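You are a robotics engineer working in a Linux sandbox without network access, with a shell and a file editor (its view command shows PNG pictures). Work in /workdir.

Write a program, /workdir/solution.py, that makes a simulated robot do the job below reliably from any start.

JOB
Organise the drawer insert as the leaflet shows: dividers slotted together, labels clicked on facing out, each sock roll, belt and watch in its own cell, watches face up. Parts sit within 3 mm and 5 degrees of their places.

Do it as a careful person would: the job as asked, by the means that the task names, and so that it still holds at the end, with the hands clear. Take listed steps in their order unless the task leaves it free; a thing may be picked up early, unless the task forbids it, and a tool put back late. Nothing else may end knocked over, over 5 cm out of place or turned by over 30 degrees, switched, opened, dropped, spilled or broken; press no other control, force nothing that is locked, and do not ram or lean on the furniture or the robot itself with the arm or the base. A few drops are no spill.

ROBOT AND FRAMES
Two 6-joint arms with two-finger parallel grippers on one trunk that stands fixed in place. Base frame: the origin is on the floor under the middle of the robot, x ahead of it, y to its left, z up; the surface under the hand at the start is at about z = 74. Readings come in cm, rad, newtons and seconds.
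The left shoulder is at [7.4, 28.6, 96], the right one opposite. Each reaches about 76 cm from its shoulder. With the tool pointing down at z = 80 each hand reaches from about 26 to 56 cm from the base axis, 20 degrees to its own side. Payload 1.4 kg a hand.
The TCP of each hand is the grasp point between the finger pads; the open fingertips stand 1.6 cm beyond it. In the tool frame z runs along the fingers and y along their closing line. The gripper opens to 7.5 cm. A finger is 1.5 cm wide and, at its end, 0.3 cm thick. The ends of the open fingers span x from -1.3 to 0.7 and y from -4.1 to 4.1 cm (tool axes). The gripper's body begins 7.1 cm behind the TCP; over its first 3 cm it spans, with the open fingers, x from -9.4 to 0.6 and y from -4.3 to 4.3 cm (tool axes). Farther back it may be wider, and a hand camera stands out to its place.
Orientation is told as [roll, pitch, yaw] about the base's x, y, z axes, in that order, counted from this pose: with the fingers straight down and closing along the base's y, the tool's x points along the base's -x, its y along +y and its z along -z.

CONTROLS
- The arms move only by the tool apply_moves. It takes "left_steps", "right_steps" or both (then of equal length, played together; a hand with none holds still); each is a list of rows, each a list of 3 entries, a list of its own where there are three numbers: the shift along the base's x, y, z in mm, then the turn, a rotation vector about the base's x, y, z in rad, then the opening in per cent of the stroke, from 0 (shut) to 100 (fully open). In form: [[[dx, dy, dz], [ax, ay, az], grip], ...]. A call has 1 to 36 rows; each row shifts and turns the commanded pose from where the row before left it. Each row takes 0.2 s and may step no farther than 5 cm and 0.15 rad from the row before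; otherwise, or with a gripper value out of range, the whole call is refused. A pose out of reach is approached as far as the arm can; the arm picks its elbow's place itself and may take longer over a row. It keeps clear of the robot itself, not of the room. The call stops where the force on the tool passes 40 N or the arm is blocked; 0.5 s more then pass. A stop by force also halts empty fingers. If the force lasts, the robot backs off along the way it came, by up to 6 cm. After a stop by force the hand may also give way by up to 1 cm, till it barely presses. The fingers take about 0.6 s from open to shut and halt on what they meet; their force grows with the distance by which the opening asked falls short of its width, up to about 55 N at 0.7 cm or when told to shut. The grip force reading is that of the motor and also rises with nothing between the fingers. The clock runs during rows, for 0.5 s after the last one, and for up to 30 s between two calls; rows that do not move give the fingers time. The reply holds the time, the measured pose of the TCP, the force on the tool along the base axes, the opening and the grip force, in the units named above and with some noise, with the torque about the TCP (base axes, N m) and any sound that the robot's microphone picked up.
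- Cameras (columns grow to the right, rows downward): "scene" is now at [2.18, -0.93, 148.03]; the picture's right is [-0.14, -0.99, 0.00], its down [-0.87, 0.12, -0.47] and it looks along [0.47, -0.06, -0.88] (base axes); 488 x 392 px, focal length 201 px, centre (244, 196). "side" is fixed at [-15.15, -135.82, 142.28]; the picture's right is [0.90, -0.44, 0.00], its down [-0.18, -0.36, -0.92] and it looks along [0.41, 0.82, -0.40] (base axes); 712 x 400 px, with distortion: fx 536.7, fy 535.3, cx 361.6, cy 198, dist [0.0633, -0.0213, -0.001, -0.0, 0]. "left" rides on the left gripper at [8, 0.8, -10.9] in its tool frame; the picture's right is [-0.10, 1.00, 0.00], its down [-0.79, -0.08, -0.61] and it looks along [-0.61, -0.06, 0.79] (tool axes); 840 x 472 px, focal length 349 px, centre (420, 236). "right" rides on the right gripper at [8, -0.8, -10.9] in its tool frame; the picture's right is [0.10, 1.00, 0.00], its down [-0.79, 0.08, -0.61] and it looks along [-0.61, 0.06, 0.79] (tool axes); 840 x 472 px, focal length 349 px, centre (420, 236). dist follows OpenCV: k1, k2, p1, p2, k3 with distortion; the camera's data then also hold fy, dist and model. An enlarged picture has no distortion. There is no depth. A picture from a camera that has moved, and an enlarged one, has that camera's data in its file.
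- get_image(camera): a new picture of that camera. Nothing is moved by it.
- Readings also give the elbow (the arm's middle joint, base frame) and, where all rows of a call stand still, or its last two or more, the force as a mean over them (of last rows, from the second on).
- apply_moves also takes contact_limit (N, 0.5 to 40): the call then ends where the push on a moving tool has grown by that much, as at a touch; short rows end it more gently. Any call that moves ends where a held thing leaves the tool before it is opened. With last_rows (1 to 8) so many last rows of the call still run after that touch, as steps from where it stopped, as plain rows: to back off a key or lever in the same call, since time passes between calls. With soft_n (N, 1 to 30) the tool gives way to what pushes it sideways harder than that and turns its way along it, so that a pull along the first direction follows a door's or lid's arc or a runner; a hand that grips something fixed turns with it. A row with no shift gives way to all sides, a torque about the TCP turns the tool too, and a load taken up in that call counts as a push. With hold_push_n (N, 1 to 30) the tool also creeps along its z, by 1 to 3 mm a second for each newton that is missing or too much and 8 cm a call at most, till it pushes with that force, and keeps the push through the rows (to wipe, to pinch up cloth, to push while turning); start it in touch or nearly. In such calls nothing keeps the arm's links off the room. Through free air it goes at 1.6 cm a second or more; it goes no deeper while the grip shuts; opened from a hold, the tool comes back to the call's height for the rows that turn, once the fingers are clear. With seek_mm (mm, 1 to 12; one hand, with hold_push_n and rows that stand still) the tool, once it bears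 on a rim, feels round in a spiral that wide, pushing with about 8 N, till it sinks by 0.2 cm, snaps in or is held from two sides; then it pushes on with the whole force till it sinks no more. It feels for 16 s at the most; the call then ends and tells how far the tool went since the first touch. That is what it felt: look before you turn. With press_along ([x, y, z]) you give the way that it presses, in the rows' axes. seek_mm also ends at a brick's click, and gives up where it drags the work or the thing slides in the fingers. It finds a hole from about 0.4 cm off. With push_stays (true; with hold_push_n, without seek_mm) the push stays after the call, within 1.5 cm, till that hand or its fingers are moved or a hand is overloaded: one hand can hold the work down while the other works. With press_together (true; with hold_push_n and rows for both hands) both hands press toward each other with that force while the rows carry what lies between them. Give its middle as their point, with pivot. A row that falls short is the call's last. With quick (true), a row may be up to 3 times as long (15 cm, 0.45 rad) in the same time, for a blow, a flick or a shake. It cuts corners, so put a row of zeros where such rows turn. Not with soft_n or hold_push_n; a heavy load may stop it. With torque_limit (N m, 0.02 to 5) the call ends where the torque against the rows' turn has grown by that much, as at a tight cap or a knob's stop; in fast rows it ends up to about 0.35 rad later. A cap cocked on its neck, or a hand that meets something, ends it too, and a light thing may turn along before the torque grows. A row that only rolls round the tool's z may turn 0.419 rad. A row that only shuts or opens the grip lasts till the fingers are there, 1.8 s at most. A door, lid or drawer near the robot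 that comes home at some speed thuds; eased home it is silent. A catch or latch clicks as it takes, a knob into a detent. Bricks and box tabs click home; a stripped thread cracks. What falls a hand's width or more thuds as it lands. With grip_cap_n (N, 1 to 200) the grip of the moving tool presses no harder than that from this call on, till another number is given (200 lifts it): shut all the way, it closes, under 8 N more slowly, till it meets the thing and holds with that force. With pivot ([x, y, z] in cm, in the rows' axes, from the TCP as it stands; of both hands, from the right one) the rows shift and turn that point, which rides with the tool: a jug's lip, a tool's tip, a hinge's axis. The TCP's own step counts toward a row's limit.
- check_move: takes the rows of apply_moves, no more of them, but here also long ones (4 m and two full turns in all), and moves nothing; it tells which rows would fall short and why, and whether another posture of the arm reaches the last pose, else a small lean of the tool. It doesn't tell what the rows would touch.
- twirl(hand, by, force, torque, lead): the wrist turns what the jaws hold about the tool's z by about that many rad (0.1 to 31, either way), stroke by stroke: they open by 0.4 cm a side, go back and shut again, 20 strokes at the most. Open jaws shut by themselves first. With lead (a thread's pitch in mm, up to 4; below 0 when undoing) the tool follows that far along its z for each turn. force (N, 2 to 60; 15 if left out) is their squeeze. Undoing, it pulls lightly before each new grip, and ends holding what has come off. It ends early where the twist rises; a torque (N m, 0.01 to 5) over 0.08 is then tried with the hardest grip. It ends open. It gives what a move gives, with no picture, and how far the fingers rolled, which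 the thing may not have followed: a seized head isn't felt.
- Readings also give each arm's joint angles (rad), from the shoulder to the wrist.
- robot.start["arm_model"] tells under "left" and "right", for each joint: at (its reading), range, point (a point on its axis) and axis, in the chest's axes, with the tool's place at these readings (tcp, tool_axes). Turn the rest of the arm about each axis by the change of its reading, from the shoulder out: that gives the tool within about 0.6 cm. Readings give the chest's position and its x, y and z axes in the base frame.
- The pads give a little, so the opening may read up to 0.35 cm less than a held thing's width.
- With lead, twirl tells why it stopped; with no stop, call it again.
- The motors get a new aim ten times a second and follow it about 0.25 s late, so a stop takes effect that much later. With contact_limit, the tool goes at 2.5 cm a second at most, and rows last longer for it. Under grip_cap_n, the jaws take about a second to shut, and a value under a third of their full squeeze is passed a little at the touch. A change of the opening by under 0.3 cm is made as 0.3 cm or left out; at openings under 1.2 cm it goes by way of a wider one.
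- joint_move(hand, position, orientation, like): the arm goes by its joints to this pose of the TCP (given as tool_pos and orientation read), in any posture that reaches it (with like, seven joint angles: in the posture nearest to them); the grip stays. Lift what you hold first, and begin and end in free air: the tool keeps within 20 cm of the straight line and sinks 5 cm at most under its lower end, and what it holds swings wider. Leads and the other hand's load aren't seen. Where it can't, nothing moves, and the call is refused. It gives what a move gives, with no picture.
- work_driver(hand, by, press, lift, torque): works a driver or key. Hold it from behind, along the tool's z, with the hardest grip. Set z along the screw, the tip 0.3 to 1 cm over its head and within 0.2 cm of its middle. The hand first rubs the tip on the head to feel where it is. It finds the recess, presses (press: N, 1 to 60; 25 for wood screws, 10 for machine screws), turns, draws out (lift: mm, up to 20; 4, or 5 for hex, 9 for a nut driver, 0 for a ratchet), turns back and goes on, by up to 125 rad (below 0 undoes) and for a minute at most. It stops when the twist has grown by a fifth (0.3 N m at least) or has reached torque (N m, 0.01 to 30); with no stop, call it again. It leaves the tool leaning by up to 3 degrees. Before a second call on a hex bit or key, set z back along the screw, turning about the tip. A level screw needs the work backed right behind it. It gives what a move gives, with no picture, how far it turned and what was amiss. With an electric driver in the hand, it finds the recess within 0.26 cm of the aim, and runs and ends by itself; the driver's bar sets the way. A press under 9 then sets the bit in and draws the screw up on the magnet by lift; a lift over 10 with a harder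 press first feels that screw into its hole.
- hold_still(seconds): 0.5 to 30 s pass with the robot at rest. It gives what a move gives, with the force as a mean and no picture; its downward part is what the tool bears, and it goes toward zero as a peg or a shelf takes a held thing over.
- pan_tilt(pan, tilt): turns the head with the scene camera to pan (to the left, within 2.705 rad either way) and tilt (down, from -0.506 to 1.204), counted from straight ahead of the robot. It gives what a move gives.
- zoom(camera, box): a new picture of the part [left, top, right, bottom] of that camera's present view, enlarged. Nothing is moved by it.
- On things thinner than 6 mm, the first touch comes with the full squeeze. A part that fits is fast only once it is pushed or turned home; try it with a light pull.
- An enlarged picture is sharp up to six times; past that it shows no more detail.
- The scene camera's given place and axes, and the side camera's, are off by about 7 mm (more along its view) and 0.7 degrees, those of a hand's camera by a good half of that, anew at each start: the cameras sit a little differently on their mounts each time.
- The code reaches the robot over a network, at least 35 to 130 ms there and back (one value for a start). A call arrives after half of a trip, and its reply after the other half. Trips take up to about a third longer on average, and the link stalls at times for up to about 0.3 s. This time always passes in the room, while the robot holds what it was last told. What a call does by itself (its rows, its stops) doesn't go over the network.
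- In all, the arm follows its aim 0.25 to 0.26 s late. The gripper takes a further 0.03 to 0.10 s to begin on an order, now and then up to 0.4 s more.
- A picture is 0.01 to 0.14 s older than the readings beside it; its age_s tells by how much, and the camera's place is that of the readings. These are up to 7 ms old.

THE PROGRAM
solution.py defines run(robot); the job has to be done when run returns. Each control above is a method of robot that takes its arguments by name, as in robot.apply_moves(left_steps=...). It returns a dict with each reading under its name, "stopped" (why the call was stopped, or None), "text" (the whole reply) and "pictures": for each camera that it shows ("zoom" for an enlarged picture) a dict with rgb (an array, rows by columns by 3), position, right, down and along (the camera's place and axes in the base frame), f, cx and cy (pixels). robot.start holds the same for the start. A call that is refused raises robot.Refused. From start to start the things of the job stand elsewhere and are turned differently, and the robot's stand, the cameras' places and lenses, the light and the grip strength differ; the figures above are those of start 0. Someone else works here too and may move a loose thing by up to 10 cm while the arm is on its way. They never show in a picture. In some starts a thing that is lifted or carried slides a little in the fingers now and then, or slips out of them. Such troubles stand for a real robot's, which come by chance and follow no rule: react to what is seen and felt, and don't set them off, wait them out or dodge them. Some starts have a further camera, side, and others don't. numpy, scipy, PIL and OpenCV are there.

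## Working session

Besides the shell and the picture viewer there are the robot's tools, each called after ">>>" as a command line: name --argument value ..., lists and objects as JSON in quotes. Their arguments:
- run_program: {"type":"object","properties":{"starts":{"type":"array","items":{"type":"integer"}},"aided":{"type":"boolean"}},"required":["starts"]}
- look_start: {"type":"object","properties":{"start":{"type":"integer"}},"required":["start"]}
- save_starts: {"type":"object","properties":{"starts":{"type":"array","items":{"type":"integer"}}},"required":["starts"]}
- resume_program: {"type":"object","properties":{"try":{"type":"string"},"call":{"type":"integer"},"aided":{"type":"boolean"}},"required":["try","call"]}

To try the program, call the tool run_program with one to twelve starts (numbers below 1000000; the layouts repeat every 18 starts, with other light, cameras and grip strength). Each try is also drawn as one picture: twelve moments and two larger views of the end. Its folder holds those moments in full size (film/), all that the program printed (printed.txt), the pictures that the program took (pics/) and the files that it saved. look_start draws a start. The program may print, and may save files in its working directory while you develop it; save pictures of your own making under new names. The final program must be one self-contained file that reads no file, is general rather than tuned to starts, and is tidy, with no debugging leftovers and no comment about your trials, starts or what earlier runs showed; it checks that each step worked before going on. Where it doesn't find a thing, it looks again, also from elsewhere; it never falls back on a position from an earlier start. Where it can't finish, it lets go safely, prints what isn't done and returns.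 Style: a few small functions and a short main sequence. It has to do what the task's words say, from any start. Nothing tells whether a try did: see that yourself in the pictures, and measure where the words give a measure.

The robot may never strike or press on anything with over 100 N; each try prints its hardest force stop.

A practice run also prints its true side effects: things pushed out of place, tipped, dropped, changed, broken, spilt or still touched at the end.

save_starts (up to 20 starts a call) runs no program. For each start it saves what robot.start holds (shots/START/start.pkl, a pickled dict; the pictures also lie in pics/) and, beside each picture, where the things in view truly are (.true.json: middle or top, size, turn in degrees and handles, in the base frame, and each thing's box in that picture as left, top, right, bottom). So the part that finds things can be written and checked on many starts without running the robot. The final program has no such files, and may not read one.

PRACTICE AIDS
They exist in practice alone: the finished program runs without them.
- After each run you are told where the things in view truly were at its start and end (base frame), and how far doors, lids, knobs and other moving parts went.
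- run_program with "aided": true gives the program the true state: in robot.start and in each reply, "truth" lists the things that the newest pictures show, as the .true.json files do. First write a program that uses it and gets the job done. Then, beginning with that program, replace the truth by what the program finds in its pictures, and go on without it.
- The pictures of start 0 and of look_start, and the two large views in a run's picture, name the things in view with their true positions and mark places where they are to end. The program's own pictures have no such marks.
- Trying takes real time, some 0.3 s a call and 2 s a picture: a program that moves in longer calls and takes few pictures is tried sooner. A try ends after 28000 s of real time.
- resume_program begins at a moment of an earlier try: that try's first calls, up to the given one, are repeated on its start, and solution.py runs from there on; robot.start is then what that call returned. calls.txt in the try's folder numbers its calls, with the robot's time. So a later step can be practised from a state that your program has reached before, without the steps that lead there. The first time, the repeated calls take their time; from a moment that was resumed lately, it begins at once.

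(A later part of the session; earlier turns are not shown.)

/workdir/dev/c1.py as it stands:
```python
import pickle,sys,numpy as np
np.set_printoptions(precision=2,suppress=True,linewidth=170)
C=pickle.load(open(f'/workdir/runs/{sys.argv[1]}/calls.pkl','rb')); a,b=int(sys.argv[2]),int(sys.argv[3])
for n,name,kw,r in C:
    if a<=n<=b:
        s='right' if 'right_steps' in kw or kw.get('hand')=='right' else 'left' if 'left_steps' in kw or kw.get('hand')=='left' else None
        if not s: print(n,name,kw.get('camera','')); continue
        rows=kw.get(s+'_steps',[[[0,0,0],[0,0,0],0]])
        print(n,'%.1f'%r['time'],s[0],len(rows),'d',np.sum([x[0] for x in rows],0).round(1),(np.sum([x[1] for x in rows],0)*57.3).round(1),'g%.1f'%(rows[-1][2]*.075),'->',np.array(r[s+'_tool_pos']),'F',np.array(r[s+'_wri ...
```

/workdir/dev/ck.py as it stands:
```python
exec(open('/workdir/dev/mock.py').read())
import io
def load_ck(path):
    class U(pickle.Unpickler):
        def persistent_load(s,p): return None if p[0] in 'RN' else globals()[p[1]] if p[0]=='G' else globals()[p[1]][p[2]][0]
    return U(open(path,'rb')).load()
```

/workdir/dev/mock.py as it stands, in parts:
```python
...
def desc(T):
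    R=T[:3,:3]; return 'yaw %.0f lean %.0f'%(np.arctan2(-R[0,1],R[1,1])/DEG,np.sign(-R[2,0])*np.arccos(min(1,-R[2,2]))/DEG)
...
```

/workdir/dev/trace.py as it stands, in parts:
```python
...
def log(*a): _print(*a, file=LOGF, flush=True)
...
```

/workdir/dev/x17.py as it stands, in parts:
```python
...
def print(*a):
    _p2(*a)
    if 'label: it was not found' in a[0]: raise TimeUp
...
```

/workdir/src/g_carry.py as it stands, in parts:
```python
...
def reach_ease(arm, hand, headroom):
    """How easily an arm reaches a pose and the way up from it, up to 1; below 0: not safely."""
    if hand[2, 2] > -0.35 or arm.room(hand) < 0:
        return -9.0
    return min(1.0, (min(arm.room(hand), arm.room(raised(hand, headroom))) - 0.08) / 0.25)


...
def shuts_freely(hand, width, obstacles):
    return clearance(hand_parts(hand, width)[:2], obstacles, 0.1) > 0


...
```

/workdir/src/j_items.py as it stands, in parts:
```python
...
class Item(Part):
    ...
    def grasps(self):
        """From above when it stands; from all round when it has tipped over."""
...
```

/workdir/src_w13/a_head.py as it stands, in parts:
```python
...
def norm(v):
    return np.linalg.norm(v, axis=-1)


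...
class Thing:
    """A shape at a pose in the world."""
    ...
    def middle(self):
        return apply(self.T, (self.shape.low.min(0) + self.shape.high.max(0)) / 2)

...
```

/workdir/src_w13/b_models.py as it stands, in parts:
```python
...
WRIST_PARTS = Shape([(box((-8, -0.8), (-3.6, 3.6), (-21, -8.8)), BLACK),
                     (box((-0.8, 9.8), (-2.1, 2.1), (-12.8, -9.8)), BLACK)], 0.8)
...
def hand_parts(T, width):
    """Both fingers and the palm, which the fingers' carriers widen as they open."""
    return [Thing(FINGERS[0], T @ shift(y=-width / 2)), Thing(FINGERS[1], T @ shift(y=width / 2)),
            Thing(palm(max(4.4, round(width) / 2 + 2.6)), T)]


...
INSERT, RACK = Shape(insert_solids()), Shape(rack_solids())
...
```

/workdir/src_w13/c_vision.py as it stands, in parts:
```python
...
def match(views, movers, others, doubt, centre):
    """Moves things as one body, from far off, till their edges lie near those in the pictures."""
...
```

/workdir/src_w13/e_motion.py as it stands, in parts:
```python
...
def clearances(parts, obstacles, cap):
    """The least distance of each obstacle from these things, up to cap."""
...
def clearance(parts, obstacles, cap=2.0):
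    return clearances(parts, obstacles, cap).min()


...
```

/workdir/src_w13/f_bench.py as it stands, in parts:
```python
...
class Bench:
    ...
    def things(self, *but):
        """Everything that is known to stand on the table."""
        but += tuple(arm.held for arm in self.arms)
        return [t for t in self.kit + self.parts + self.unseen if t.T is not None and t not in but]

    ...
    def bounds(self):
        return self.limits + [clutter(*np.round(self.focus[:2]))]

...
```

```bash
cd /workdir && python dev/c1.py 046_start160 482 493 | cut -c1-200; python dev/c1.py 046_start160 573 586 | cut -c1-200; grep -n "^def weight_torques" -B12 -A8 src/d_arm.py | cut -d- -f2- | head -50
```

```text
482 915.5 l 8 d [46.3 33.8 18.2] [ -5.8 -13.    2.1] g0.0 -> [63.84 59.39 82.08] F [-5. -4.  1.] w 0.0 41.8  
483 get_image left
484 918.2 l 9 d [ -6.9   8.9 -47.6] [ 0.3  1.  -0.6] g0.0 -> [63.37 60.21 77.77] F [-5. -2.  2.] w 0.0 41.7  
485 919.4 l 3 d [ 3.5  1.4 -1.9] [-0.3 -1.   0.7] g0.0 -> [63.46 60.23 77.5 ] F [-7. -4.  1.] w 0.0 42.1  
486 921.0 l 5 d [-20.6 -14.2 -30.3] [-2.6  5.7 -0.4] g0.0 -> [63.44 59.92 77.06] F [-6. -3.  5.] w 0.0 41.9  
487 922.2 l 3 d [-9.8  1.6  0.3] [-0.1 -0.   0. ] g0.0 -> [63.02 60.28 77.06] F [7. 2. 3.] w 0.0 41.7  
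488 923.4 l 3 d [-10.    1.4   0.2] [-0.1 -0.   0. ] g0.0 -> [62.36 60.21 77.09] F [6. 2. 4.] w 0.0 41.5  
489 924.6 l 3 d [-9.9  1.7  0.2] [-0.1 -0.   0. ] g0.0 -> [60.43 60.25 75.5 ] F [8. 3. 1.] w 0.0 41.8  
490 926.2 l 5 d [21.   7.3 20.7] [ 2.6 -4.5  0.3] g0.0 -> [60.57 60.2  75.58] F [ 1.  1. -1.] w 0.0 42.1  
491 928.8 l 10 d [ 6.2 -9.8 62.4] [ 0.5 -1.   0.3] g0.0 -> [60.87 59.13 80.26] F [ 1.  1. -2.] w 0.0 41.9  
492 zoom scene
493 930.6 l 1 d [0. 0. 0.] [0. 0. 0.] g7.5 -> [60.86 59.13 80.53] F [ 2.  1. -2.] w 7.47 0.1  
573 get_image left
574 1222.9 l 9 d [ -9.5  10.2 -66. ] [-1.3  1.7 -0. ] g0.0 -> [63.46 60.01 78.22] F [-0.  1.  2.] w 0.0 41.5  
575 1223.9 l 2 d [-0.9 -0.2  0.6] [-0.2  0.4 -0.1] g0.0 -> [63.4  60.05 78.15] F [-3. -3.  1.] w 0.0 41.0  
576 1224.9 l 2 d [-0.2 -0.1 -0.4] [-0.1  0.1 -0. ] g0.0 -> [63.4  60.05 78.15] F [-2. -1.  2.] w 0.0 42.0  
577 1226.1 l 2 d [-0.1 -0.1 -0.5] [-0.  0.  0.] g0.0 -> [63.35 59.99 77.86] F [-13.  -6.   3.] w 0.0 41.4  
578 1227.3 l 3 d [ 0.7  0.3 -7.9] [ 0.2 -0.4 -0. ] g0.0 -> [63.38 60.09 77.26] F [ 0. -1.  2.] w 0.0 41.3  
579 1228.9 l 5 d [-15.9 -13.2 -24.6] [-2.7  4.5  0.3] g0.0 -> [63.38 59.9  77.1 ] F [1. 0. 3.] w 0.0 41.4  
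580 1230.1 l 3 d [-10.    1.6   0.3] [-0.1 -0.   0. ] g0.0 -> [63.02 60.09 77.06] F [8. 3. 3.] w 0.0 41.7  
581 1231.4 l 3 d [-9.9  1.5  0.2] [-0.1 -0.   0. ] g0.0 -> [62.2  60.34 77.07] F [8. 3. 3.] w 0.0 41.6  
582 1232.6 l 3 d [-10.    1.2   0.2] [-0.1 -0.   0. ] g0.0 -> [60.61 60.02 75.5 ] F [ 8.  3. -0.] w 0.0 42.0  
583 1234.2 l 5 d [23.1  7.6 19.8] [ 3.  -5.   0.1] g0.0 -> [60.8  59.87 75.55] F [-5. -4.  1.] w 0.0 41.8  
584 1236.8 l 10 d [  6.5 -10.6  61.7] [ 0.3 -1.   0.3] g0.0 -> [61.08 58.9  80.23] F [ 2.  1. -2.] w 0.0 41.7  
585 zoom scene
586 1238.2 l 1 d [0. 0. 0.] [0. 0. 0.] g7.5 -> [61.   58.87 80.34] F [-2. -0. -1.] w 7.47 0.1  
    pitch = np.arctan2(M[0, 2], M[2, 2])
    r = np.hypot(*knuckle[:2]) - 2 + WRIST * np.sin(pitch)
    z = knuckle[2] + WRIST * np.cos(pitch)
    length = np.hypot(FOREARM[0], FOREARM[2])
    cos = (r * r + z * z - UPPER_ARM ** 2 - length ** 2) / (2 * UPPER_ARM * length)
    bend = np.arccos(cos) if abs(cos) <= 1 else np.nan
    shoulder = np.arctan2(r, z) - np.arctan2(length * np.sin(bend), UPPER_ARM + length * cos)
    elbow = bend + np.arctan2(FOREARM[2], FOREARM[0])
    return np.array([turn, shoulder, elbow, np.pi + pitch - shoulder - elbow,
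                     -np.arcsin(np.clip(M[1, 2], -1, 1)), np.arctan2(M[1, 0], M[1, 1])])


50:def weight_torques(T, points, axes):
    """About what each joint bears of the arm's own weight (N m)."""
    middles = np.vstack([(points[:-1] + points[1:]) / 2, apply(T, [-3.5, 0, -9])])
    masses = np.triu(np.tile([0, 1.4, 1.0, 0.4, 0.4, 0.9], (6, 1)))
    lever = masses @ middles - masses.sum(1)[:, None] * points
    return 0.098 * (lever[:, 0] * axes[:, 1] - lever[:, 1] * axes[:, 0])


USUAL = np.array([0, 0.5, 1.4, np.pi - 1.9, 0, 0])
```

```bash
cd /workdir && python - <<'EOF'
import re,glob,numpy as np
np.set_printoptions(precision=1,suppress=True)
for r in sorted(glob.glob('runs/0[234]*_*')):
    try: L=open(r+'/log.txt').read().splitlines()
    except: continue
    last={}; pend={}
    for l in L:
        m=re.match(r'  located (\w+ label) 0\.[4-9]\d* \S+ \((.*)\)',l); p=None
        if m: n=m[1]; p=eval('('+m[2]+')',{'array':np.array})[0]
        m=re.match(r'  examined \d+ (\w+ \w+) \[.*?\] \[(.*?)\]',l)
        if m: n=m[1]; p=np.array(m[2].split(),float)
        if p is not None:
            if n in pend: q,d=pend.pop(n); print(r[5:],n,q,d,'moved',(p-q)[:2])
            last[n]=p
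        m=re.match(r'DRAG (\w+ \w+) \d+ \[(.*?)\] (.*)',l)
        if m and m[1] in last and (np.linalg.norm(np.array(m[2].split(),float))>1.4 or 'label' in m[1]): pend[m[1]]=last[m[1]],m[2]+m[3][-22:]
EOF
cat > dev/q10.py <<'EOF'
exec(open('/workdir/dev/ck.py').read())
b=load_ck('runs/046_start160/ck_670_yellow_label.pkl'); P=b.labels[2]; b.focus=P.middle(); obs=b.things(P)+b.bounds()
for g in P.grasps():
    h=P.T@g.T; r=reach_ease(b.left,h,6)
    if r>-.9:
        *f,body=hand_parts(h,g.width+1)
        print(g.width,desc(h),'reach %.2f'%r,'fing %.2f'%clearance(f,obs,.3),'body',clearances([body,Thing(WRIST_PARTS,h)],obs,1.6)[[0,1,-1]],'shuts',shuts_freely(h,g.width,obs))
print([ (c.min(0),c.max(0)) for c,_ in RACK.solids if c[:,2].max()>4])
EOF
python dev/q10.py
```

```text
033_start105 yellow label [15.8 41.1  0.9] -1.83 -5.4 ', '[yaw 15 lean 40]') moved [-1.6 -4.7]
033_start109 pink label [10.2 39.3  0.9] -3.43 -0.68', '[yaw 75 lean 20]') moved [-0.2 -0. ]
033_start98 yellow label [19.6 34.6  0.7] -4.64 -1.58', '[yaw -0 lean 20]') moved [-1.1 -0.1]
036_start107 pink label [30.5 46.5 -0.4] -5.89  0.39 '[yaw 121 lean -45]') moved [-2.4  0.2]
036_start107 pink label [28.1 46.8 -0.4] -5.29  0.35', '[yaw 58 lean 50]') moved [-3.9  0.1]
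037_start123 yellow label [15.8 41.1  0.9] -1.83 -5.4 t', '[yaw 4 lean 40]') moved [-1.7 -4.6]
038_start124 brown belt [ 0.3 -1.9  3.5] -0.32 -1.84t', '[yaw 61 lean 0]') moved [-0.  -1.9]
038_start126 white sock [ 9.5 12.1  3.6] -1.5  -0.89, '[yaw -28 lean 12]') moved [-1.2 -0.8]
038_start127 pink label [10.2 39.3  0.9] -3.43 -0.68', '[yaw 81 lean 12]') moved [-2.8 -0.6]
038_start127 brown belt [  1.6 -11.    3.6] -1.55 -0.23', '[yaw 20 lean 12]') moved [-1.4 -0.3]
038_start129 yellow label [ -5.9 -12.3   1.3] -2.94  1.   '[yaw -125 lean 22]') moved [-2.4  0.8]
038_start129 yellow label [ -8.4 -11.4   1.3] -0.88  0.18t', '[yaw 22 lean 0]') moved [-0.7  0.1]
038_start129 yellow label [ -9.1 -11.4   1.4] 0.28 0.1 t', '[yaw 36 lean 0]') moved [-0.1 -0. ]
038_start129 yellow label [ -9.2 -11.4   1.3] 0.27 0.13t', '[yaw 36 lean 0]') moved [-0.1 -0. ]
038_start129 brown belt [ -0.6 -12.8   3.6] 0.57 1.59', '[yaw 124 lean 0]') moved [0.7 1.7]
038_start130 gold watch [  9.7 -11.8   3.4] -1.76  0.53', '[yaw 28 lean 22]') moved [-1.8  0.5]
041_start134 yellow label [19.6 34.5  0.8] -4.64 -1.58', '[yaw -2 lean 22]') moved [-0.1 -0.2]
041_start134 yellow label [19.5 34.4  0.8] -4.61 -0.92', '[yaw 12 lean 22]') moved [-0.5  1.1]
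041_start134 yellow label [19.  35.5  0.9] -4.81 -0.96', '[yaw 12 lean 22]') moved [ 0.1 -0.2]
042_start145 pink label [10.2 39.3  0.9] -3.43 -0.68', '[yaw 81 lean 12]') moved [-2.8 -0.6]
043_start105 yellow label [15.8 41.1  0.9] -1.83 -5.4 t', '[yaw 4 lean 40]') moved [-1.6 -4.7]
043_start145 pink label [10.2 39.3  0.9] -3.43 -0.68', '[yaw 81 lean 12]') moved [-2.8 -0.6]
046_start160 yellow label [22.8 49.5  0.1] -5.79  1.15', '[yaw 16 lean 45]') moved [-0.2 -0. ]
046_start160 yellow label [22.6 49.5  0.3] -5.79  1.15', '[yaw 16 lean 45]') moved [ 0.3 -0.2]
046_start160 yellow label [22.8 49.3  0.2] -5.79  1.15', '[yaw 16 lean 45]') moved [-0.  -0.1]
046_start160 yellow label [22.8 49.2  0.3] -5.79  1.15', '[yaw 16 lean 45]') moved [ 0.3 -0.1]
1.6 yaw 44 lean 45 reach 0.43 fing 0.30 body [ 1.6  -1.02  0.71] shuts True
1.6 yaw 44 lean 45 reach 0.95 fing 0.30 body [ 1.6  -0.73  0.74] shuts True
1.6 yaw 44 lean 45 reach -0.24 fing 0.30 body [ 1.6  -0.7   0.71] shuts True
[]
```

```bash
cd /workdir && cp final_v3.py solution.py && wc -l solution.py && ls src && cat src/g_carry.py
```

```text
2226 solution.py
a_head.py
b_models.py
c_vision.py
c_vision2.py
d_arm.py
e_motion.py
f_bench.py
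g_carry.py
h_dividers.py
i_labels.py
j_items.py
z_main.py
# ---------------------------------------------------------------- picking up and putting down

Grasp = namedtuple('Grasp', 'T width cost')     # the hand's pose on a part, and the width it holds
Spot = namedtuple('Spot', 'put rest way cost', defaults=[0.0])   # where a part is let go and rests, and how
LAST_RESORT = 2.0                               # the cost of a grasp that is only taken at need


class Part(Thing):
    """A thing that has to be brought to its place; its kind tells how it is found, held and checked."""
    squeeze, loose = 200, (0.12, 3.0)   # the force of the grip on it; how far it shifts and turns in that
    hover, headroom = 4.5, 6.0          # how far over a spot it is brought, and the arm has to reach
    watched = True                      # whether the right hand's camera is to watch it being fitted
    drags = 4                           # how often it may yet be drawn over the ground

    def __init__(self, name, shape, place, T=None):
        super().__init__(shape, T, name)
        self.place, self.origin, self.known, self.done = place, T, T is not None, False
        self.breadth, self.failed = 1.6 * norm(np.ptp(shape.corners, axis=0)), []

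    def slack(self, T):
        """How much wider than it the fingers open to take it from a pose."""
        return 1.0

    def stops(self, bench):
        return []

    def refuges(self, bench):
        """Where else it can be laid down when it cannot go back to where it came from."""
        return []

    def vantage(self, arm, hand):
        """Where the hand takes a last look before it goes to this pose."""
        return raised(hand, 6)

    def colour_test(self, views, others):
        """A function that tells how much its colour in these views speaks for a trial of it."""
        return lambda trial: 0.0

    def find_hold(self, views, others, hand):
        """Fits it to views of the hand that holds it."""
        (slide, turn), axes = self.loose, hand[:3, :3]
        near = spread([slide, 0.04, slide], [0.2 * turn, turn, 0.2 * turn], axes)
        far = spread([0.5, 0.02, 0.5], [0.1, min(125 / self.breadth, 12), 0.1], axes)
        measure(self, views, others, near, far, hand[:3, 3])

    def nearly_placed(self):
        """Whether all that it lacks is a shift over the ground."""
        return False

    def clearing(self, bench):
        """The straight shift over the ground that best frees it from the things around it."""
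        if bench.on_insert(self.T):
            return min((item.place[:2, 3] - self.middle()[:2] for item in bench.items), key=norm)
        corners = apply(self.T, self.shape.corners)
        sides = ConvexHull(corners[:, :2]).equations
        edges = np.vstack([apply(t.T, t.shape.points) for t in bench.things(self) + bench.bounds()])
        near = (edges[:, 2] > corners[:, 2].min() - 0.3) & (norm((edges - self.middle())[:, :2]) < 12)
        edges = np.unique(np.round(edges[near, :2] * 5), axis=0) / 5
        steps = np.arange(0.1, 6, 0.2)[:, None, None] * rounded(1, 1, 2, 48)
        room = np.array([((edges - ring[:, None]) @ sides[:, :2].T + sides[:, 2]).max(2).min(1) for ring in steps])
        free = np.minimum.accumulate(room) > min(room[0].min(), 0.3) - 0.1
        merit = np.minimum(room, 2.5) - 0.1 * steps[..., 0] - 0.05 * norm(steps) + 9 * free
        return steps.reshape(-1, 2)[merit.argmax()]


def grasp_at(centre, R, depth, width, cost=0.0):
    """A grasp whose fingertips go this deep past a centre."""
    return Grasp(frame(R, centre) @ shift(0.13, 0, depth - 1.52), width, cost)


def reach_ease(arm, hand, headroom):
    """How easily an arm reaches a pose and the way up from it, up to 1; below 0: not safely."""
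    if hand[2, 2] > -0.35 or arm.room(hand) < 0:
        return -9.0
    return min(1.0, (min(arm.room(hand), arm.room(raised(hand, headroom))) - 0.08) / 0.25)


def space_ease(hand, opening, obstacles):
    """How much room a hand has at a pose, up to 1; below 0: too little."""
    *fingers, body = hand_parts(hand, opening)
    return min(1.0, (clearance(fingers, obstacles, 0.3) - 0.09) / 0.06,
               (clearance(hand_parts(raised(hand, 0.4), opening)[:2], obstacles, 0.6) - 0.12) / 0.4,
               clearance([body, Thing(WRIST_PARTS, hand)], obstacles, 1.6) - 0.6)


def shuts_freely(hand, width, obstacles):
    return clearance(hand_parts(hand, width)[:2], obstacles, 0.1) > 0


def strain(hand):
    """A cost for leaning; a high one where that lays the hand's camera flat or one finger over the other."""
    return 0.5 * np.arccos(-hand[2, 2].clip(-1, 1)) ** 2 + 2 * (hand[2, 0] < -0.75) + 3 * hand[2, 1] ** 2


def plan_move(bench, part):
    """The arm, grasp and spot that begin the shortest series of regrasps to the part's place."""
    obstacles, memory = bench.things(part) + bench.bounds(), {}
    choices = list(itertools.product(bench.arms, part.grasps()))
    favoured = [(arm, grasp) for arm, grasp in choices if grasp.cost < LAST_RESORT and not any(
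        a is arm and abs(g.T - grasp.T).max() < 0.3 for a, g in part.failed)]

    def recall(function, hand, key, *args):
        entry = function, (hand.round(2) + 0.0).tobytes(), key
        if entry not in memory:
            memory[entry] = function(*args)
        return memory[entry]

    def moves(T, level, least):
        """The worth of each way from a pose to the spots of a level, given with their onward worth."""
        for arm, grasp in favoured if least >= 0 else choices:
            for spot, onward in level:
                ends = (T @ grasp.T, grasp.width + part.slack(T)), (spot.put @ grasp.T, grasp.width + 0.4)
                ease = recall(reach_ease, ends[0][0], (arm, 0), arm, ends[0][0], 6)
                if ease <= least:
                    break
                ease = min(ease, recall(reach_ease, ends[1][0], (arm, 1), arm, ends[1][0], part.headroom))
                for hand, opening in ends:
                    if ease > least:
                        ease = min(ease, recall(space_ease, hand, opening, hand, opening, obstacles))
                if ease > least and recall(shuts_freely, ends[0][0], 0, ends[0][0], grasp.width, obstacles):
                    yield onward + ease - grasp.cost - sum(strain(hand) for hand, _ in ends), arm, grasp, spot

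    for least in (0.0, -0.3):
        level, rest = [(goal, -goal.cost) for goal in part.goals(bench)], part.stops(bench)
        while level:
            best = max(moves(part.T, level, least), key=lambda move: move[0], default=None)
            if best:
                return best[1:]
            worth = [[move[0] for move in moves(stop.rest, level, least + 0.1)] for stop in rest]
            level = [(stop, max(w)) for stop, w in zip(rest, worth) if w]
            rest = [stop for stop, w in zip(rest, worth) if not w]
    return None, None, None


def plan_drag(bench, part):
    """The arm, the pose of its shut fingers on the top of a part, and the step to draw that by."""
    corners, obstacles = apply(part.T, part.shape.corners), bench.things(part) + bench.bounds()
    whole, tips, plans = part.clearing(bench), box((-0.72, 0.46), (-0.29, 0.29), (1.52,)), []
    top = corners[corners[:, 2] > corners[:, 2].max() - 0.2].mean(0)
    top[:2] -= 0.17 * np.ptp(corners[:, 2]) * whole / norm(whole)     # behind the middle, lest it tip
    for arm, lean, spin in itertools.product(bench.arms, (0, 12, 22, *range(30, 66, 5)), range(-105, 106, 15)):
        away = top - arm.calibration.foot[:3, 3]
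        hand = hand_pose(top + (0, 0, 1), np.arctan2(away[1], away[0]), lean * DEG) @ frame(rz(spin * DEG))
        heights = tips @ hand[2, :3]
        hand = hand @ shift(*-tips[heights < heights.min() + 0.05].mean(0))
        if arm.room(hand) > 0 and norm(whole) > 0.15:
            for _ in range(3):
                hand = shift(z=-clearance(hand_parts(hand, 0), [part])) @ hand
            ease = {k: min(reach_ease(arm, T, 5), space_ease(T, 0, obstacles))
                    for k in (0, 0.4, 1) for T in [shift(*k * whole) @ hand]}
            plans += [(min(ease[0], ease[k]) + 3 * k - strain(hand), arm, hand, k * whole)
                      for k in (0.4, 1) if min(ease[0], ease[k]) > -0.3]
    return max(plans, key=lambda plan: plan[0], default=(None,) * 4)[1:]


def drag(bench, arm, hand, step):
    """Bears lightly on a part with the shut fingers and draws it over the ground."""
    bench.make_way(arm)
    arm.span = 0.0
    arm.grip(0, 1)
    bench.travel(arm, raised(hand, 5))
    bench.look(arm)
    arm.settle(shift(z=0.7) @ hand, 0.15)
    arm.slide(hand, 0.7, False)
    arm.bear(hand, (0, 0, -3), hand[:3, 3])
    goal = shift(*step * (1 + 0.2 / norm(step))) @ arm.T
    for _ in range(12):
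        left = gap(arm.T, goal)
        if left[:2] @ step < 0.1 * norm(step) or left[2] > 0.6:
            break
        arm.urge(shift(*left[:2] / max(1, norm(left[:2]))) @ arm.T)
    arm.relax()
    arm.back_off(5)


def pick_up(bench, arm, part, grasp):
    """Takes a part and lifts it, once it has been seen in its place from right above."""
    bench.make_way(arm, part.watched)
    arm.grip(grasp.width + part.slack(part.T), 1)
    bench.travel(arm, part.vantage(arm, part.T @ grasp.T))
    part.confirm(bench, arm)
    hand = part.T @ grasp.T
    arm.settle(raised(hand, 2.5), 0.2)
    arm.descend(raised(hand, 1.1), 0.2)
    arm.descend(hand, 0.12)
    if norm(gap(hand, arm.T)[:3]) > 0.5:
        raise Trouble('the fingers do not get down beside it')
    arm.grip(0, 1, grip_cap_n=part.squeeze)
    log('  picked', bench.robot.n, 'width', arm.width, 'of', grasp.width, 'force', arm.reply[arm.side + '_grasp_force'], gap(hand, arm.T)[:3])
    if not 0.5 * grasp.width < arm.width < grasp.width + 0.9:
        raise Trouble('the fingers did not catch it')
    x = gap(inv(grasp.T), inv(arm.T) @ part.T)
    part.T, arm.span = arm.T @ nudge(inv(grasp.T), x * [1, 0, 1, 0, 1, 0]), grasp.width
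    arm.take(part)
    arm.back_off()


def measure(part, views, others, near, far, centre):
    """Fits a part to views within the near doubt; or within the far one, where that is clearly better."""
    results, bonus = [], part.colour_test(views, others)
    for afar, scale, handicap in ((0, 1, 0), (0, 0.5, 0.03), (1, 1, 0.1), (1, 1, 0.1)):
        trial = Thing(part.shape, part.T)
        if afar:
            match(views, [trial], others, far, centre)
        share = fit(views, [trial], others, scale * near, centre)[0]
        results.append((share + bonus(trial) - handicap, trial.T))
        if results[0][0] > 0.8:
            break
    log('  measure', part.name, *[(round(float(s), 2), gap(part.T, T)[:3], (gap(part.T, T)[3:] / DEG).round(1)) for s, T in results[:1] + sorted(results[1:], key=lambda r: -r[0])[:1]])
    share, part.T = max(results, key=lambda r: r[0])
    for v in views: keep(None, 'measure', v, [part])
    return share


def check_hold(bench, arm):
    """Measures where a held part sits between the fingers, in which it may have slid."""
    part = arm.held
    views = [bench.look(arm)] + bench.watch(part.middle(), part.breadth)
    part.find_hold(views, bench.scenery(), arm.T)
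    arm.take(part)


def set_down(bench, arm, place):
    """Lowers a part stage by stage, watching that it does not catch on anything, and lets go."""
    hand = place @ inv(arm.hold)
    arm.settle(shift(z=arm.held.hover - 1.5) @ hand, 0.25)
    for height, within in ((2.5, 0.25), (0.5, 0.1), (0, 0.13)):
        arm.descend(shift(z=height) @ hand, within)
    log('  set down', gap(place, arm.held.T)[:3], gap(place, arm.held.T)[3:] / DEG)
    room = clearance(hand_parts(arm.T, arm.span)[:2], bench.things(), 0.8)
    log('  room', round(room, 2))
    arm.let_go(max(2 * room - 0.2, 0.45))


def cramped(bench, arm, spot):
    """Whether the hand, as it now holds its part, would run into something at a spot."""
    return clearance(arm.parts(spot.put @ inv(arm.hold))[:4], bench.things() + bench.bounds(), 0.1) < -0.1


def deliver(bench, arm, spot, tries=4):
    """Brings the held part to a spot and leaves it there."""
    part = arm.held
    try:
        bench.travel(arm, shift(z=part.hover) @ spot.put @ inv(arm.hold))
        X = bench.follow_insert() if bench.on_insert(spot.put) else np.eye(4)
        if not np.allclose(X, np.eye(4)):
            spot = spot._replace(put=X @ spot.put, rest=X @ spot.rest)
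            bench.travel(arm, shift(z=part.hover) @ spot.put @ inv(arm.hold))
        check_hold(bench, arm)
        if cramped(bench, arm, spot) and part.refuges(bench):
            tries = 1
            raise Trouble('it has shifted too far in the fingers')
        spot.way(bench, arm, spot.put)
        part.T = spot.rest
    except Trouble as trouble:
        if not arm.held or tries == 1:
            raise
        print(f'{part.name}: {trouble}; trying again')
        arm.back_off(max(1.0, spot.put[2, 3] + part.hover - part.T[2, 3]))
        deliver(bench, arm, spot, tries - 1)


def lay_down(bench, arm):
    """Takes a held part back to where it came from, or else to the nearest refuge within reach."""
    spots = sorted(arm.held.refuges(bench), key=lambda spot: norm(gap(arm.held.T, spot.put)[3:]))
    hands = [(spot, spot.put @ inv(arm.hold)) for spot in spots]
    spots = [spot for spot, hand in hands if reach_ease(arm, hand, arm.held.headroom) > 0
             and space_ease(hand, arm.width, bench.things() + bench.bounds()) > 0]
    spots = [Spot(arm.held.origin, arm.held.origin, set_down)] + spots[:2]
    for spot in sorted(spots, key=lambda spot: cramped(bench, arm, spot)):
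        with contextlib.suppress(Trouble):
            if arm.held:
                arm.back_off(np.clip(RIM_Z + 3 - apply(arm.held.T, arm.held.shape.corners)[:, 2].min(), 2, 7))
                deliver(bench, arm, spot, 1)


def recover(bench, arm):
    """Frees a hand after a mishap."""
    if arm.held:
        lay_down(bench, arm)
    with contextlib.suppress(Trouble):
        arm.let_go()
    with contextlib.suppress(Trouble):
        if arm.astray:
            arm.back_off(2)


def after_mishap(bench, part, arm, grasp):
    """Frees the hands, and takes it that a part which was being handled has fallen straight down."""
    part.known = False
    part.failed += [(arm, grasp)] if grasp else []
    for hand in bench.arms:
        if hand is arm or hand.astray:
            recover(bench, hand)
    if arm:
        part.T = shift(z=min(0, max(part.origin[2, 3], 2.4) - part.middle()[2])) @ part.T


def bring(bench, part, mishaps=4):
    """Brings a part to its place, by way of stops where one grasp will not do."""
    for _ in range(mishaps + 12):
        arm = grasp = None
        try:
            if not part.known:
                bench.follow_insert()
                part.locate(bench)
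                part.known = True
            if part.done or not mishaps:
                break
            part.origin, bench.focus = part.T, part.middle()
            if not (part.nearly_placed() and part.drags):
                arm, grasp, spot = plan_move(bench, part)
            if not arm and part.drags and (part.nearly_placed() or part.goals(bench)):
                arm, hand, step = plan_drag(bench, part)
                part.drags = part.drags - 1 if arm else 0
                log('DRAG', part.name, bench.robot.n, step, arm and (arm.side, describe(hand)))
                if arm:
                    drag(bench, arm, hand, step)
                    part.T = shift(*step) @ part.T
                part.known = False
                continue
            if not arm:
                log('NO PLAN', part.name, part.T)
                break
            log('MOVE', part.name, bench.robot.n, arm.side, grasp.width, 'from', part.T[:3, 3], describe(part.T @ grasp.T), 'to', spot.put[:3, 3], describe(spot.put @ grasp.T), spot.way.__name__, 't', arm.reply['time'])
            pick_up(bench, arm, part, grasp)
            deliver(bench, arm, spot)
            part.review(bench, arm)
        except (Trouble, ValueError) as trouble:
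            print(f'{part.name}: {trouble}')
            log('TROUBLE', bench.robot.n, part.name, trouble)
            after_mishap(bench, part, arm, grasp)
            mishaps -= 1
            if mishaps < 0:
                break
```

```bash
cd /workdir && cat src/i_labels.py && cat src/z_main.py
```

```text
# ---------------------------------------------------------------- labels

LABEL_AREA = [(-11, 38, 1), (2, 40, 1), (15, 39, 1), (0, 26, 1),
              (-6, 0, 3), (8, 0, 3), (-15, 12, 1), (-15, -12, 1)]


def straddle(arm, place):
    """Lowers a label's long leg beside the wall, leans it on the wall and slides the label down."""
    tips = apply(arm.hold, box((-0.7,), (-2.2, 2.2), (-2,)))
    for x, z in ((-0.35, 2.3), (-0.35, 0.7)):
        arm.settle(place @ shift(x, 0, z) @ inv(arm.hold), 0.13, tips)
    for x, z in ((0.2, 0.7), (0.1, 0)):
        arm.slide(place @ shift(x, 0, z) @ inv(arm.hold), 0.3, False)
    log('  straddle', gap(place, arm.held.T)[:3], gap(place, arm.held.T)[3:] / DEG)
    if arm.held.T[2, 3] > place[2, 3] + 0.3:
        arm.slide(place @ shift(0.1, 0, -0.15) @ inv(arm.hold), 0.3, False)
    if arm.held.T[2, 3] > place[2, 3] + 0.3:
        raise Trouble('it does not go over the wall')


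def hang_label(bench, arm, place):
    straddle(arm, place)
    arm.let_go()


def click_label(bench, arm, place):
    """Presses a label onto the wall, harder and harder, till it is heard to snap home."""
    label, arm.heard = arm.held, ''
    straddle(arm, shift(z=0.7) @ place)
    for force in (5, 11, 17, 23, 29):
        arm.bear(place @ inv(arm.hold), (0, 0, -force), place[:3, 3])
        log('  press', force, gap(place, arm.held.T)[:3], gap(place, arm.held.T)[3:] / DEG, arm.reply[arm.side + '_wrist_force'], arm.heard)
        label.done = 'snap' in arm.heard or 'click' in arm.heard
        if label.done:
            break
    arm.relax()
    if not label.done:
        raise Trouble('it does not click on')
    arm.let_go()


class Label(Part):
    def grasps(self):
        """From all round it: by its ends, by its legs, and from its web to its short leg."""
        grasps = []
        for angle, flip in itertools.product(np.arange(48) * 7.5 * DEG, (0, np.pi)):
            R = ry(angle) @ rz(flip)
            grasps.append(grasp_at((0, 0, 0.2 if R[2, 2] < 0.2 else -0.4), R, 0.4, 4.4))
            for y in (0, -1.1, 1.1):
                if abs(R[2, 2]) > 0.7:
                    grasps.append(grasp_at((0, y, -0.3), rz(90 * DEG) @ R, 0.4, 1.68, 0.3 * abs(y)))
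                if R[2, 2] < -0.7:
                    grasps.append(grasp_at((0.4, y, -0.3), ry(90 * DEG) @ rz(90 * DEG) @ R, 0.6, 1.6,
                                           0.7 + 0.3 * abs(y)))
        return grasps

    def goals(self, bench):
        return [Spot(self.place, self.place, click_label)]

    def stops(self, bench):
        """It can hang on the insert's left wall, or be laid or tipped over on the empty rack."""
        stops = [Spot(shift(z=0.7) @ T, T, hang_label)
                 for T in (bench.insert.T @ frame(rz(90 * DEG), (x, 15.5, RIM_Z)) for x in (-8.3, 0, 8.3))]
        others = bench.things(self, *bench.kit)
        middle = max([(2, 28, 1), (2, 23, 1), (2, 33, 1)],
                     key=lambda p: min(t.distance([p], 5)[0] for t in others))
        for yaw, (turn, tilt) in itertools.product(np.arange(8) * 45, ((90, 0), (90, 25), (180, 0), (180, 30))):
            poses = [frame(rz(yaw * DEG) @ ry(-angle * DEG), middle) for angle in (turn + tilt, turn)]
            put, rest = [shift(z=-apply(T, self.shape.corners)[:, 2].min()) @ T for T in poses]
            stops.append(Spot(shift(z=0.05) @ put, rest, set_down))
        return stops

    def leads(self, bench):
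        """Places where it may be: where it was, then where its colour shows in ever more views."""
        if self.T is not None:
            yield self.middle()
        surveys = [lambda: bench.from_above((2, 36, 1), (0, 0, 3))]
        places = LABEL_AREA if self.T is None else sorted(LABEL_AREA, key=lambda p: norm(p - self.middle()))
        tried = []
        for survey in surveys + [functools.partial(bench.inspect, p, 1, 14) for p in places]:
            blobs = [blob for view in survey() for blob in label_blobs(view, self.name)]
            log('  leads', self.name, [(round(b[0]), b[1][:2].round()) for b in blobs])
            for _, point, _ in sorted(blobs, key=lambda blob: -blob[0])[:2]:
                if -19 < point[0] < 35 and -16 < point[1] < 59 and all(norm(point - p) > 2 for p in tried):
                    tried.append(point)
                    yield point

    def locate(self, bench):
        for rank, point in enumerate(self.leads(bench)):
            for count in (3, 6):
                views = bench.inspect(point, count)
                best, lead = fit_label(views, self.name, point, bench.scenery(self), self.T)
                if best.T is None and rank or best.share > 0.5 and best.merit > 1.2 and lead > 0.1:
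                    break
                if best.share > 0.35:
                    point = Thing(self.shape, best.T).middle()
            for v in views: keep(None, self.name, v, [Thing(self.shape, best.T, self.name)] if best.share else [])
            log('  located', self.name, round(best.share, 2), round(lead, 2), best.share and (best.T[:3, 3], best.T[:3, 0], best.T[:3, 2]))
            if best.share > 0.45 and best.merit > 0.3 or best.merit > 1:
                self.T = best.T
                return
        raise Trouble('it was not found')

    def colour_test(self, views, others):
        seen = [(view, label_signs(balance(view, others), self.name, self.middle())) for view in views]
        seen = [entry for entry in seen if entry[1].max() > 0]
        return lambda trial: (sum(max(0, agreement(*entry, trial, others)) - 0.75 for entry in seen) / 2
                              - 0.1 * norm(gap(self.T, trial.T) * [1, 1, 1, 3, 3, 3]))

    def confirm(self, bench, arm):
        trial, view = Thing(self.shape, self.T, self.name), bench.look(arm)
        share = fit([view], [trial], bench.scenery(self), spread(0.08, 1.5))[0]
        log('  confirm', round(share, 2), gap(self.T, trial.T)[:3], gap(self.T, trial.T)[3:] / DEG); keep(None, 'confirm', view, [trial])
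        if share < 0.36:
            raise Trouble('it is not where it was')
        self.T = trial.T

    def review(self, bench, arm):
        self.known = self.done


def make_labels():
    return [Label(name, shape, shift(-12.5, y, RIM_Z)) for name, (shape, y) in LABELS.items()]
# ---------------------------------------------------------------- the job

def clear_hands(bench):
    """Empties both hands and takes them aside, in a second go if the first is cut short."""
    for arm in bench.arms * 2:
        with contextlib.suppress(Trouble, bench.robot.Refused):
            if arm.held or arm.astray:
                recover(bench, arm)
            bench.park(arm)


def prepare(bench, tries=3):
    """Finds the kit and calibrates both arms."""
    try:
        clear_hands(bench)
        bench.find_kit()
        bench.calibrate(bench.right)
        bench.park(bench.right)
        bench.calibrate(bench.left)
    except Trouble as trouble:
        if tries == 1:
            raise
        print(f'{trouble}; trying again')
        prepare(bench, tries - 1)


def do_step(bench, parts, attempts=2):
    """One step of the leaflet; a part that gives trouble is tried again after the others."""
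    for attempt in range(attempts):
        for part in parts:
            if not part.done:
                part.known = part.known and not attempt
                bring(bench, part)
                checkpoint(bench, part.name.replace(' ', '_'))
    return all(part.done for part in parts)


def check_items(bench):
    """Looks over the filled insert from the head, and sees to items that have been disturbed."""
    views = [bench.balance(view, *bench.items) for view in bench.from_above(bench.insert.middle())]
    bench.follow_insert()
    for item in bench.items:
        if item.known and not item.still_there(bench, views):
            item.known = item.done = False
    do_step(bench, bench.items, 1)


def organise(bench):
    prepare(bench)
    if not (do_step(bench, bench.dividers[:2]) and do_step(bench, bench.dividers[2:])):
        raise Trouble('without all dividers there are no cells to fill')
    bench.insert.shape = SHADED_INSERT
    for parts in bench.labels, bench.items[:6], bench.items[6:]:
        do_step(bench, parts)
    check_items(bench)


def run(robot):
    bench = Bench(robot, make_dividers(), make_labels(), make_items())
    try:
        organise(bench)
    except Exception as trouble:        # whatever has gone wrong, the hands are to end empty and clear
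        print(f'Stopping: {trouble}')
    clear_hands(bench)
    missing = [part.name for part in bench.parts if not part.done]
    print('Not done: ' + ', '.join(missing) if missing else 'The drawer insert is organised.')
```

```bash
cd /workdir && ls runs | tail -5 && cat runs/046_start160/log.txt | tail -60 && cat dev/x8.py && cat dev/q10.py
```

```text
044_start165
044_start166
044_start167
045_start160
046_start160
look 519 left share 0.80 at [14.86 48.4   7.06] moved [-0.01  0.    0.  ] [-0.03  0.03  0.01] t 0.1
   fit_label 1.42
  located yellow label 0.82 0.02 (array([22.57, 49.51,  0.31]), array([0.  , 0.03, 1.  ]), array([-0.64,  0.77, -0.02]))
DRAG yellow label 519 [-5.79  1.15] ('left', '[yaw 16 lean 45]')
look 522 left share 0.00 at [22.61 48.09  7.65] moved [0. 0. 0.] [0. 0. 0.] t 0.1
  insert 0.85 [-0.01  0.01 -0.06]
look 536 left share 0.99 at [15.96 46.73  6.82] moved [ 0.02  0.01 -0.  ] [ 0.01 -0.02  0.02] t 0.1
look 539 left share 0.65 at [15.64 47.59  7.19] moved [ 0.02 -0.01  0.  ] [ 0.19 -0.04 -0.03] t 0.1
look 542 left share 0.92 at [14.13 50.33  7.  ] moved [-0.   -0.04 -0.01] [-0.11  0.06 -0.01] t 0.2
look 544 left share 0.99 at [15.23 47.27  6.84] moved [0.01 0.01 0.01] [-0.01 -0.01 -0.  ] t 0.1
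look 546 left share 0.87 at [13.91 51.25  6.81] moved [-0.06 -0.14  0.03] [ 0.02  0.   -0.02] t 0.2
look 550 left share 0.66 at [15.32 48.25  7.49] moved [ 0.04 -0.02  0.03] [ 0.25 -0.03 -0.07] t 0.1
look 553 left share 0.73 at [13.22 49.89  6.63] moved [-0.01 -0.02 -0.03] [-0.21  0.06  0.01] t 0.1
look 555 left share 0.61 at [14.02 48.72  7.09] moved [0.02 0.05 0.07] [ 0.21 -0.07  0.01] t 0.1
look 558 left share 0.98 at [14.37 49.34  7.33] moved [-0.03 -0.02 -0.06] [-0.1   0.08  0.02] t 0.1
  located yellow label 0.0 0.0 0.0
  leads yellow label [(4, array([22., 48.]))]
look 564 left share 0.99 at [19.57 47.08  7.07] moved [-0.03 -0.01  0.03] [-0.  0. -0.] t 0.2
look 567 left share 0.79 at [16.7  45.88  7.26] moved [0.03 0.01 0.04] [ 0.2  -0.08 -0.08] t 0.1
look 570 left share 0.50 at [18.19 46.78  6.33] moved [0.01 0.03 0.01] [-0.08  0.05 -0.01] t 0.6
   fit_label 1.58
  located yellow label 0.78 0.61 (array([22.84, 49.33,  0.18]), array([0.02, 0.03, 1.  ]), array([-0.66,  0.75, -0.01]))
DRAG yellow label 570 [-5.79  1.15] ('left', '[yaw 16 lean 45]')
look 573 left share 0.00 at [22.65 47.99  7.64] moved [0. 0. 0.] [0. 0. 0.] t 0.1
  insert 0.85 [-0.01  0.01 -0.05]
look 588 left share 0.99 at [15.59 47.14  6.87] moved [ 0.   -0.   -0.03] [-0.1  -0.    0.02] t 0.1
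look 592 left share 0.70 at [15.68 47.8   7.49] moved [ 0.04 -0.01  0.03] [ 0.18 -0.05 -0.06] t 0.1
look 595 left share 0.89 at [13.86 50.4   6.56] moved [-0.   -0.05 -0.02] [-0.13  0.06  0.02] t 0.2
look 597 left share 1.00 at [15.46 47.02  6.81] moved [ 0.02  0.02 -0.01] [-0.03 -0.   -0.  ] t 0.1
look 601 left share 0.70 at [15.77 47.79  7.53] moved [ 0.04 -0.    0.04] [ 0.2  -0.06 -0.05] t 0.1
look 604 left share 0.89 at [13.94 50.34  6.5 ] moved [-0.   -0.04 -0.01] [-0.13  0.05  0.01] t 0.2
look 607 left share 0.54 at [14.18 49.3   6.69] moved [0.03 0.08 0.03] [ 0.15 -0.02  0.05] t 0.1
look 610 left share 0.98 at [15.01 49.39  7.34] moved [-0.   -0.03 -0.05] [-0.16  0.04  0.  ] t 0.2
look 612 left share 0.81 at [14.93 48.18  6.98] moved [-0.01 -0.01 -0.  ] [-0.01  0.01  0.02] t 0.1
   fit_label 1.51
  located yellow label 0.86 0.06 (array([22.81, 49.19,  0.29]), array([0.  , 0.02, 1.  ]), array([-0.67,  0.75, -0.01]))
DRAG yellow label 612 [-5.79  1.15] ('left', '[yaw 16 lean 45]')
look 615 left share 0.00 at [22.75 47.87  7.5 ] moved [0. 0. 0.] [0. 0. 0.] t 0.1
  insert 0.86 [-0.01  0.01 -0.05]
look 634 left share 0.99 at [15.46 47.08  6.96] moved [ 0.02  0.01 -0.  ] [-0.   -0.03  0.01] t 0.1
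look 638 left share 0.70 at [15.69 47.76  7.68] moved [ 0.03 -0.01  0.  ] [ 0.18 -0.04 -0.08] t 0.1
look 642 left share 0.86 at [14.19 51.22  6.68] moved [-0.01 -0.07  0.02] [-0.1   0.02 -0.  ] t 0.2
look 644 left share 0.99 at [15.53 47.02  6.95] moved [0.01 0.02 0.01] [-0.02 -0.02  0.  ] t 0.1
look 646 left share 0.87 at [14.33 51.08  6.64] moved [ 0.   -0.02  0.01] [ 0.03 -0.   -0.03] t 0.2
look 650 left share 0.68 at [15.62 47.99  7.41] moved [0.03 0.02 0.03] [ 0.25 -0.01 -0.04] t 0.1
look 653 left share 0.75 at [13.61 49.68  6.65] moved [-0.03 -0.   -0.01] [-0.16  0.04  0.02] t 0.1
look 655 left share 0.56 at [14.28 48.38  7.07] moved [0.01 0.04 0.03] [ 0.15 -0.05 -0.  ] t 0.1
look 658 left share 0.98 at [14.7  49.09  7.33] moved [ 0.   -0.02 -0.03] [-0.08  0.06 -0.  ] t 0.1
  located yellow label 0.0 0.0 0.0
  leads yellow label [(4, array([23., 47.]))]
look 664 left share 0.99 at [17.58 44.32  7.21] moved [ 0.    0.01 -0.  ] [-0.01 -0.01  0.02] t 0.1
look 667 left share 0.72 at [17.58 44.51  7.31] moved [ 0.03 -0.01  0.03] [ 0.14 -0.04 -0.07] t 0.1
look 670 left share 0.58 at [18.57 44.57  5.62] moved [-0.01 -0.03 -0.01] [-0.16  0.13 -0.05] t 0.1
   fit_label 1.69
  located yellow label 0.92 0.78 (array([23.13, 49.08,  0.07]), array([-0., -0.,  1.]), array([-0.7 ,  0.72,  0.  ]))
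NO PLAN yellow label [[-0.    0.72 -0.7  23.13]
 [-0.    0.7   0.72 49.08]
 [ 1.    0.01  0.    0.07]
 [ 0.    0.    0.    1.  ]]
checkpoint yellow_label 670
def body(robot):
    bench = restore(robot, '/workdir/dev/ck_464_x160.pkl')
    for arm in bench.arms:
        arm.update(robot.start); arm.aim, arm.command, arm.astray = arm.q, chain(arm.q)[0], True
        arm.opening = arm.width; arm.back_off(1)
    bench.lookout = None
    do_step(bench, bench.labels, 1)
    _print([l.done for l in bench.labels])
run = traced(body)
exec(open('/workdir/dev/ck.py').read())
b=load_ck('runs/046_start160/ck_670_yellow_label.pkl'); P=b.labels[2]; b.focus=P.middle(); obs=b.things(P)+b.bounds()
for g in P.grasps():
    h=P.T@g.T; r=reach_ease(b.left,h,6)
    if r>-.9:
        *f,body=hand_parts(h,g.width+1)
        print(g.width,desc(h),'reach %.2f'%r,'fing %.2f'%clearance(f,obs,.3),'body',clearances([body,Thing(WRIST_PARTS,h)],obs,1.6)[[0,1,-1]],'shuts',shuts_freely(h,g.width,obs))
print([ (c.min(0),c.max(0)) for c,_ in RACK.solids if c[:,2].max()>4])
```

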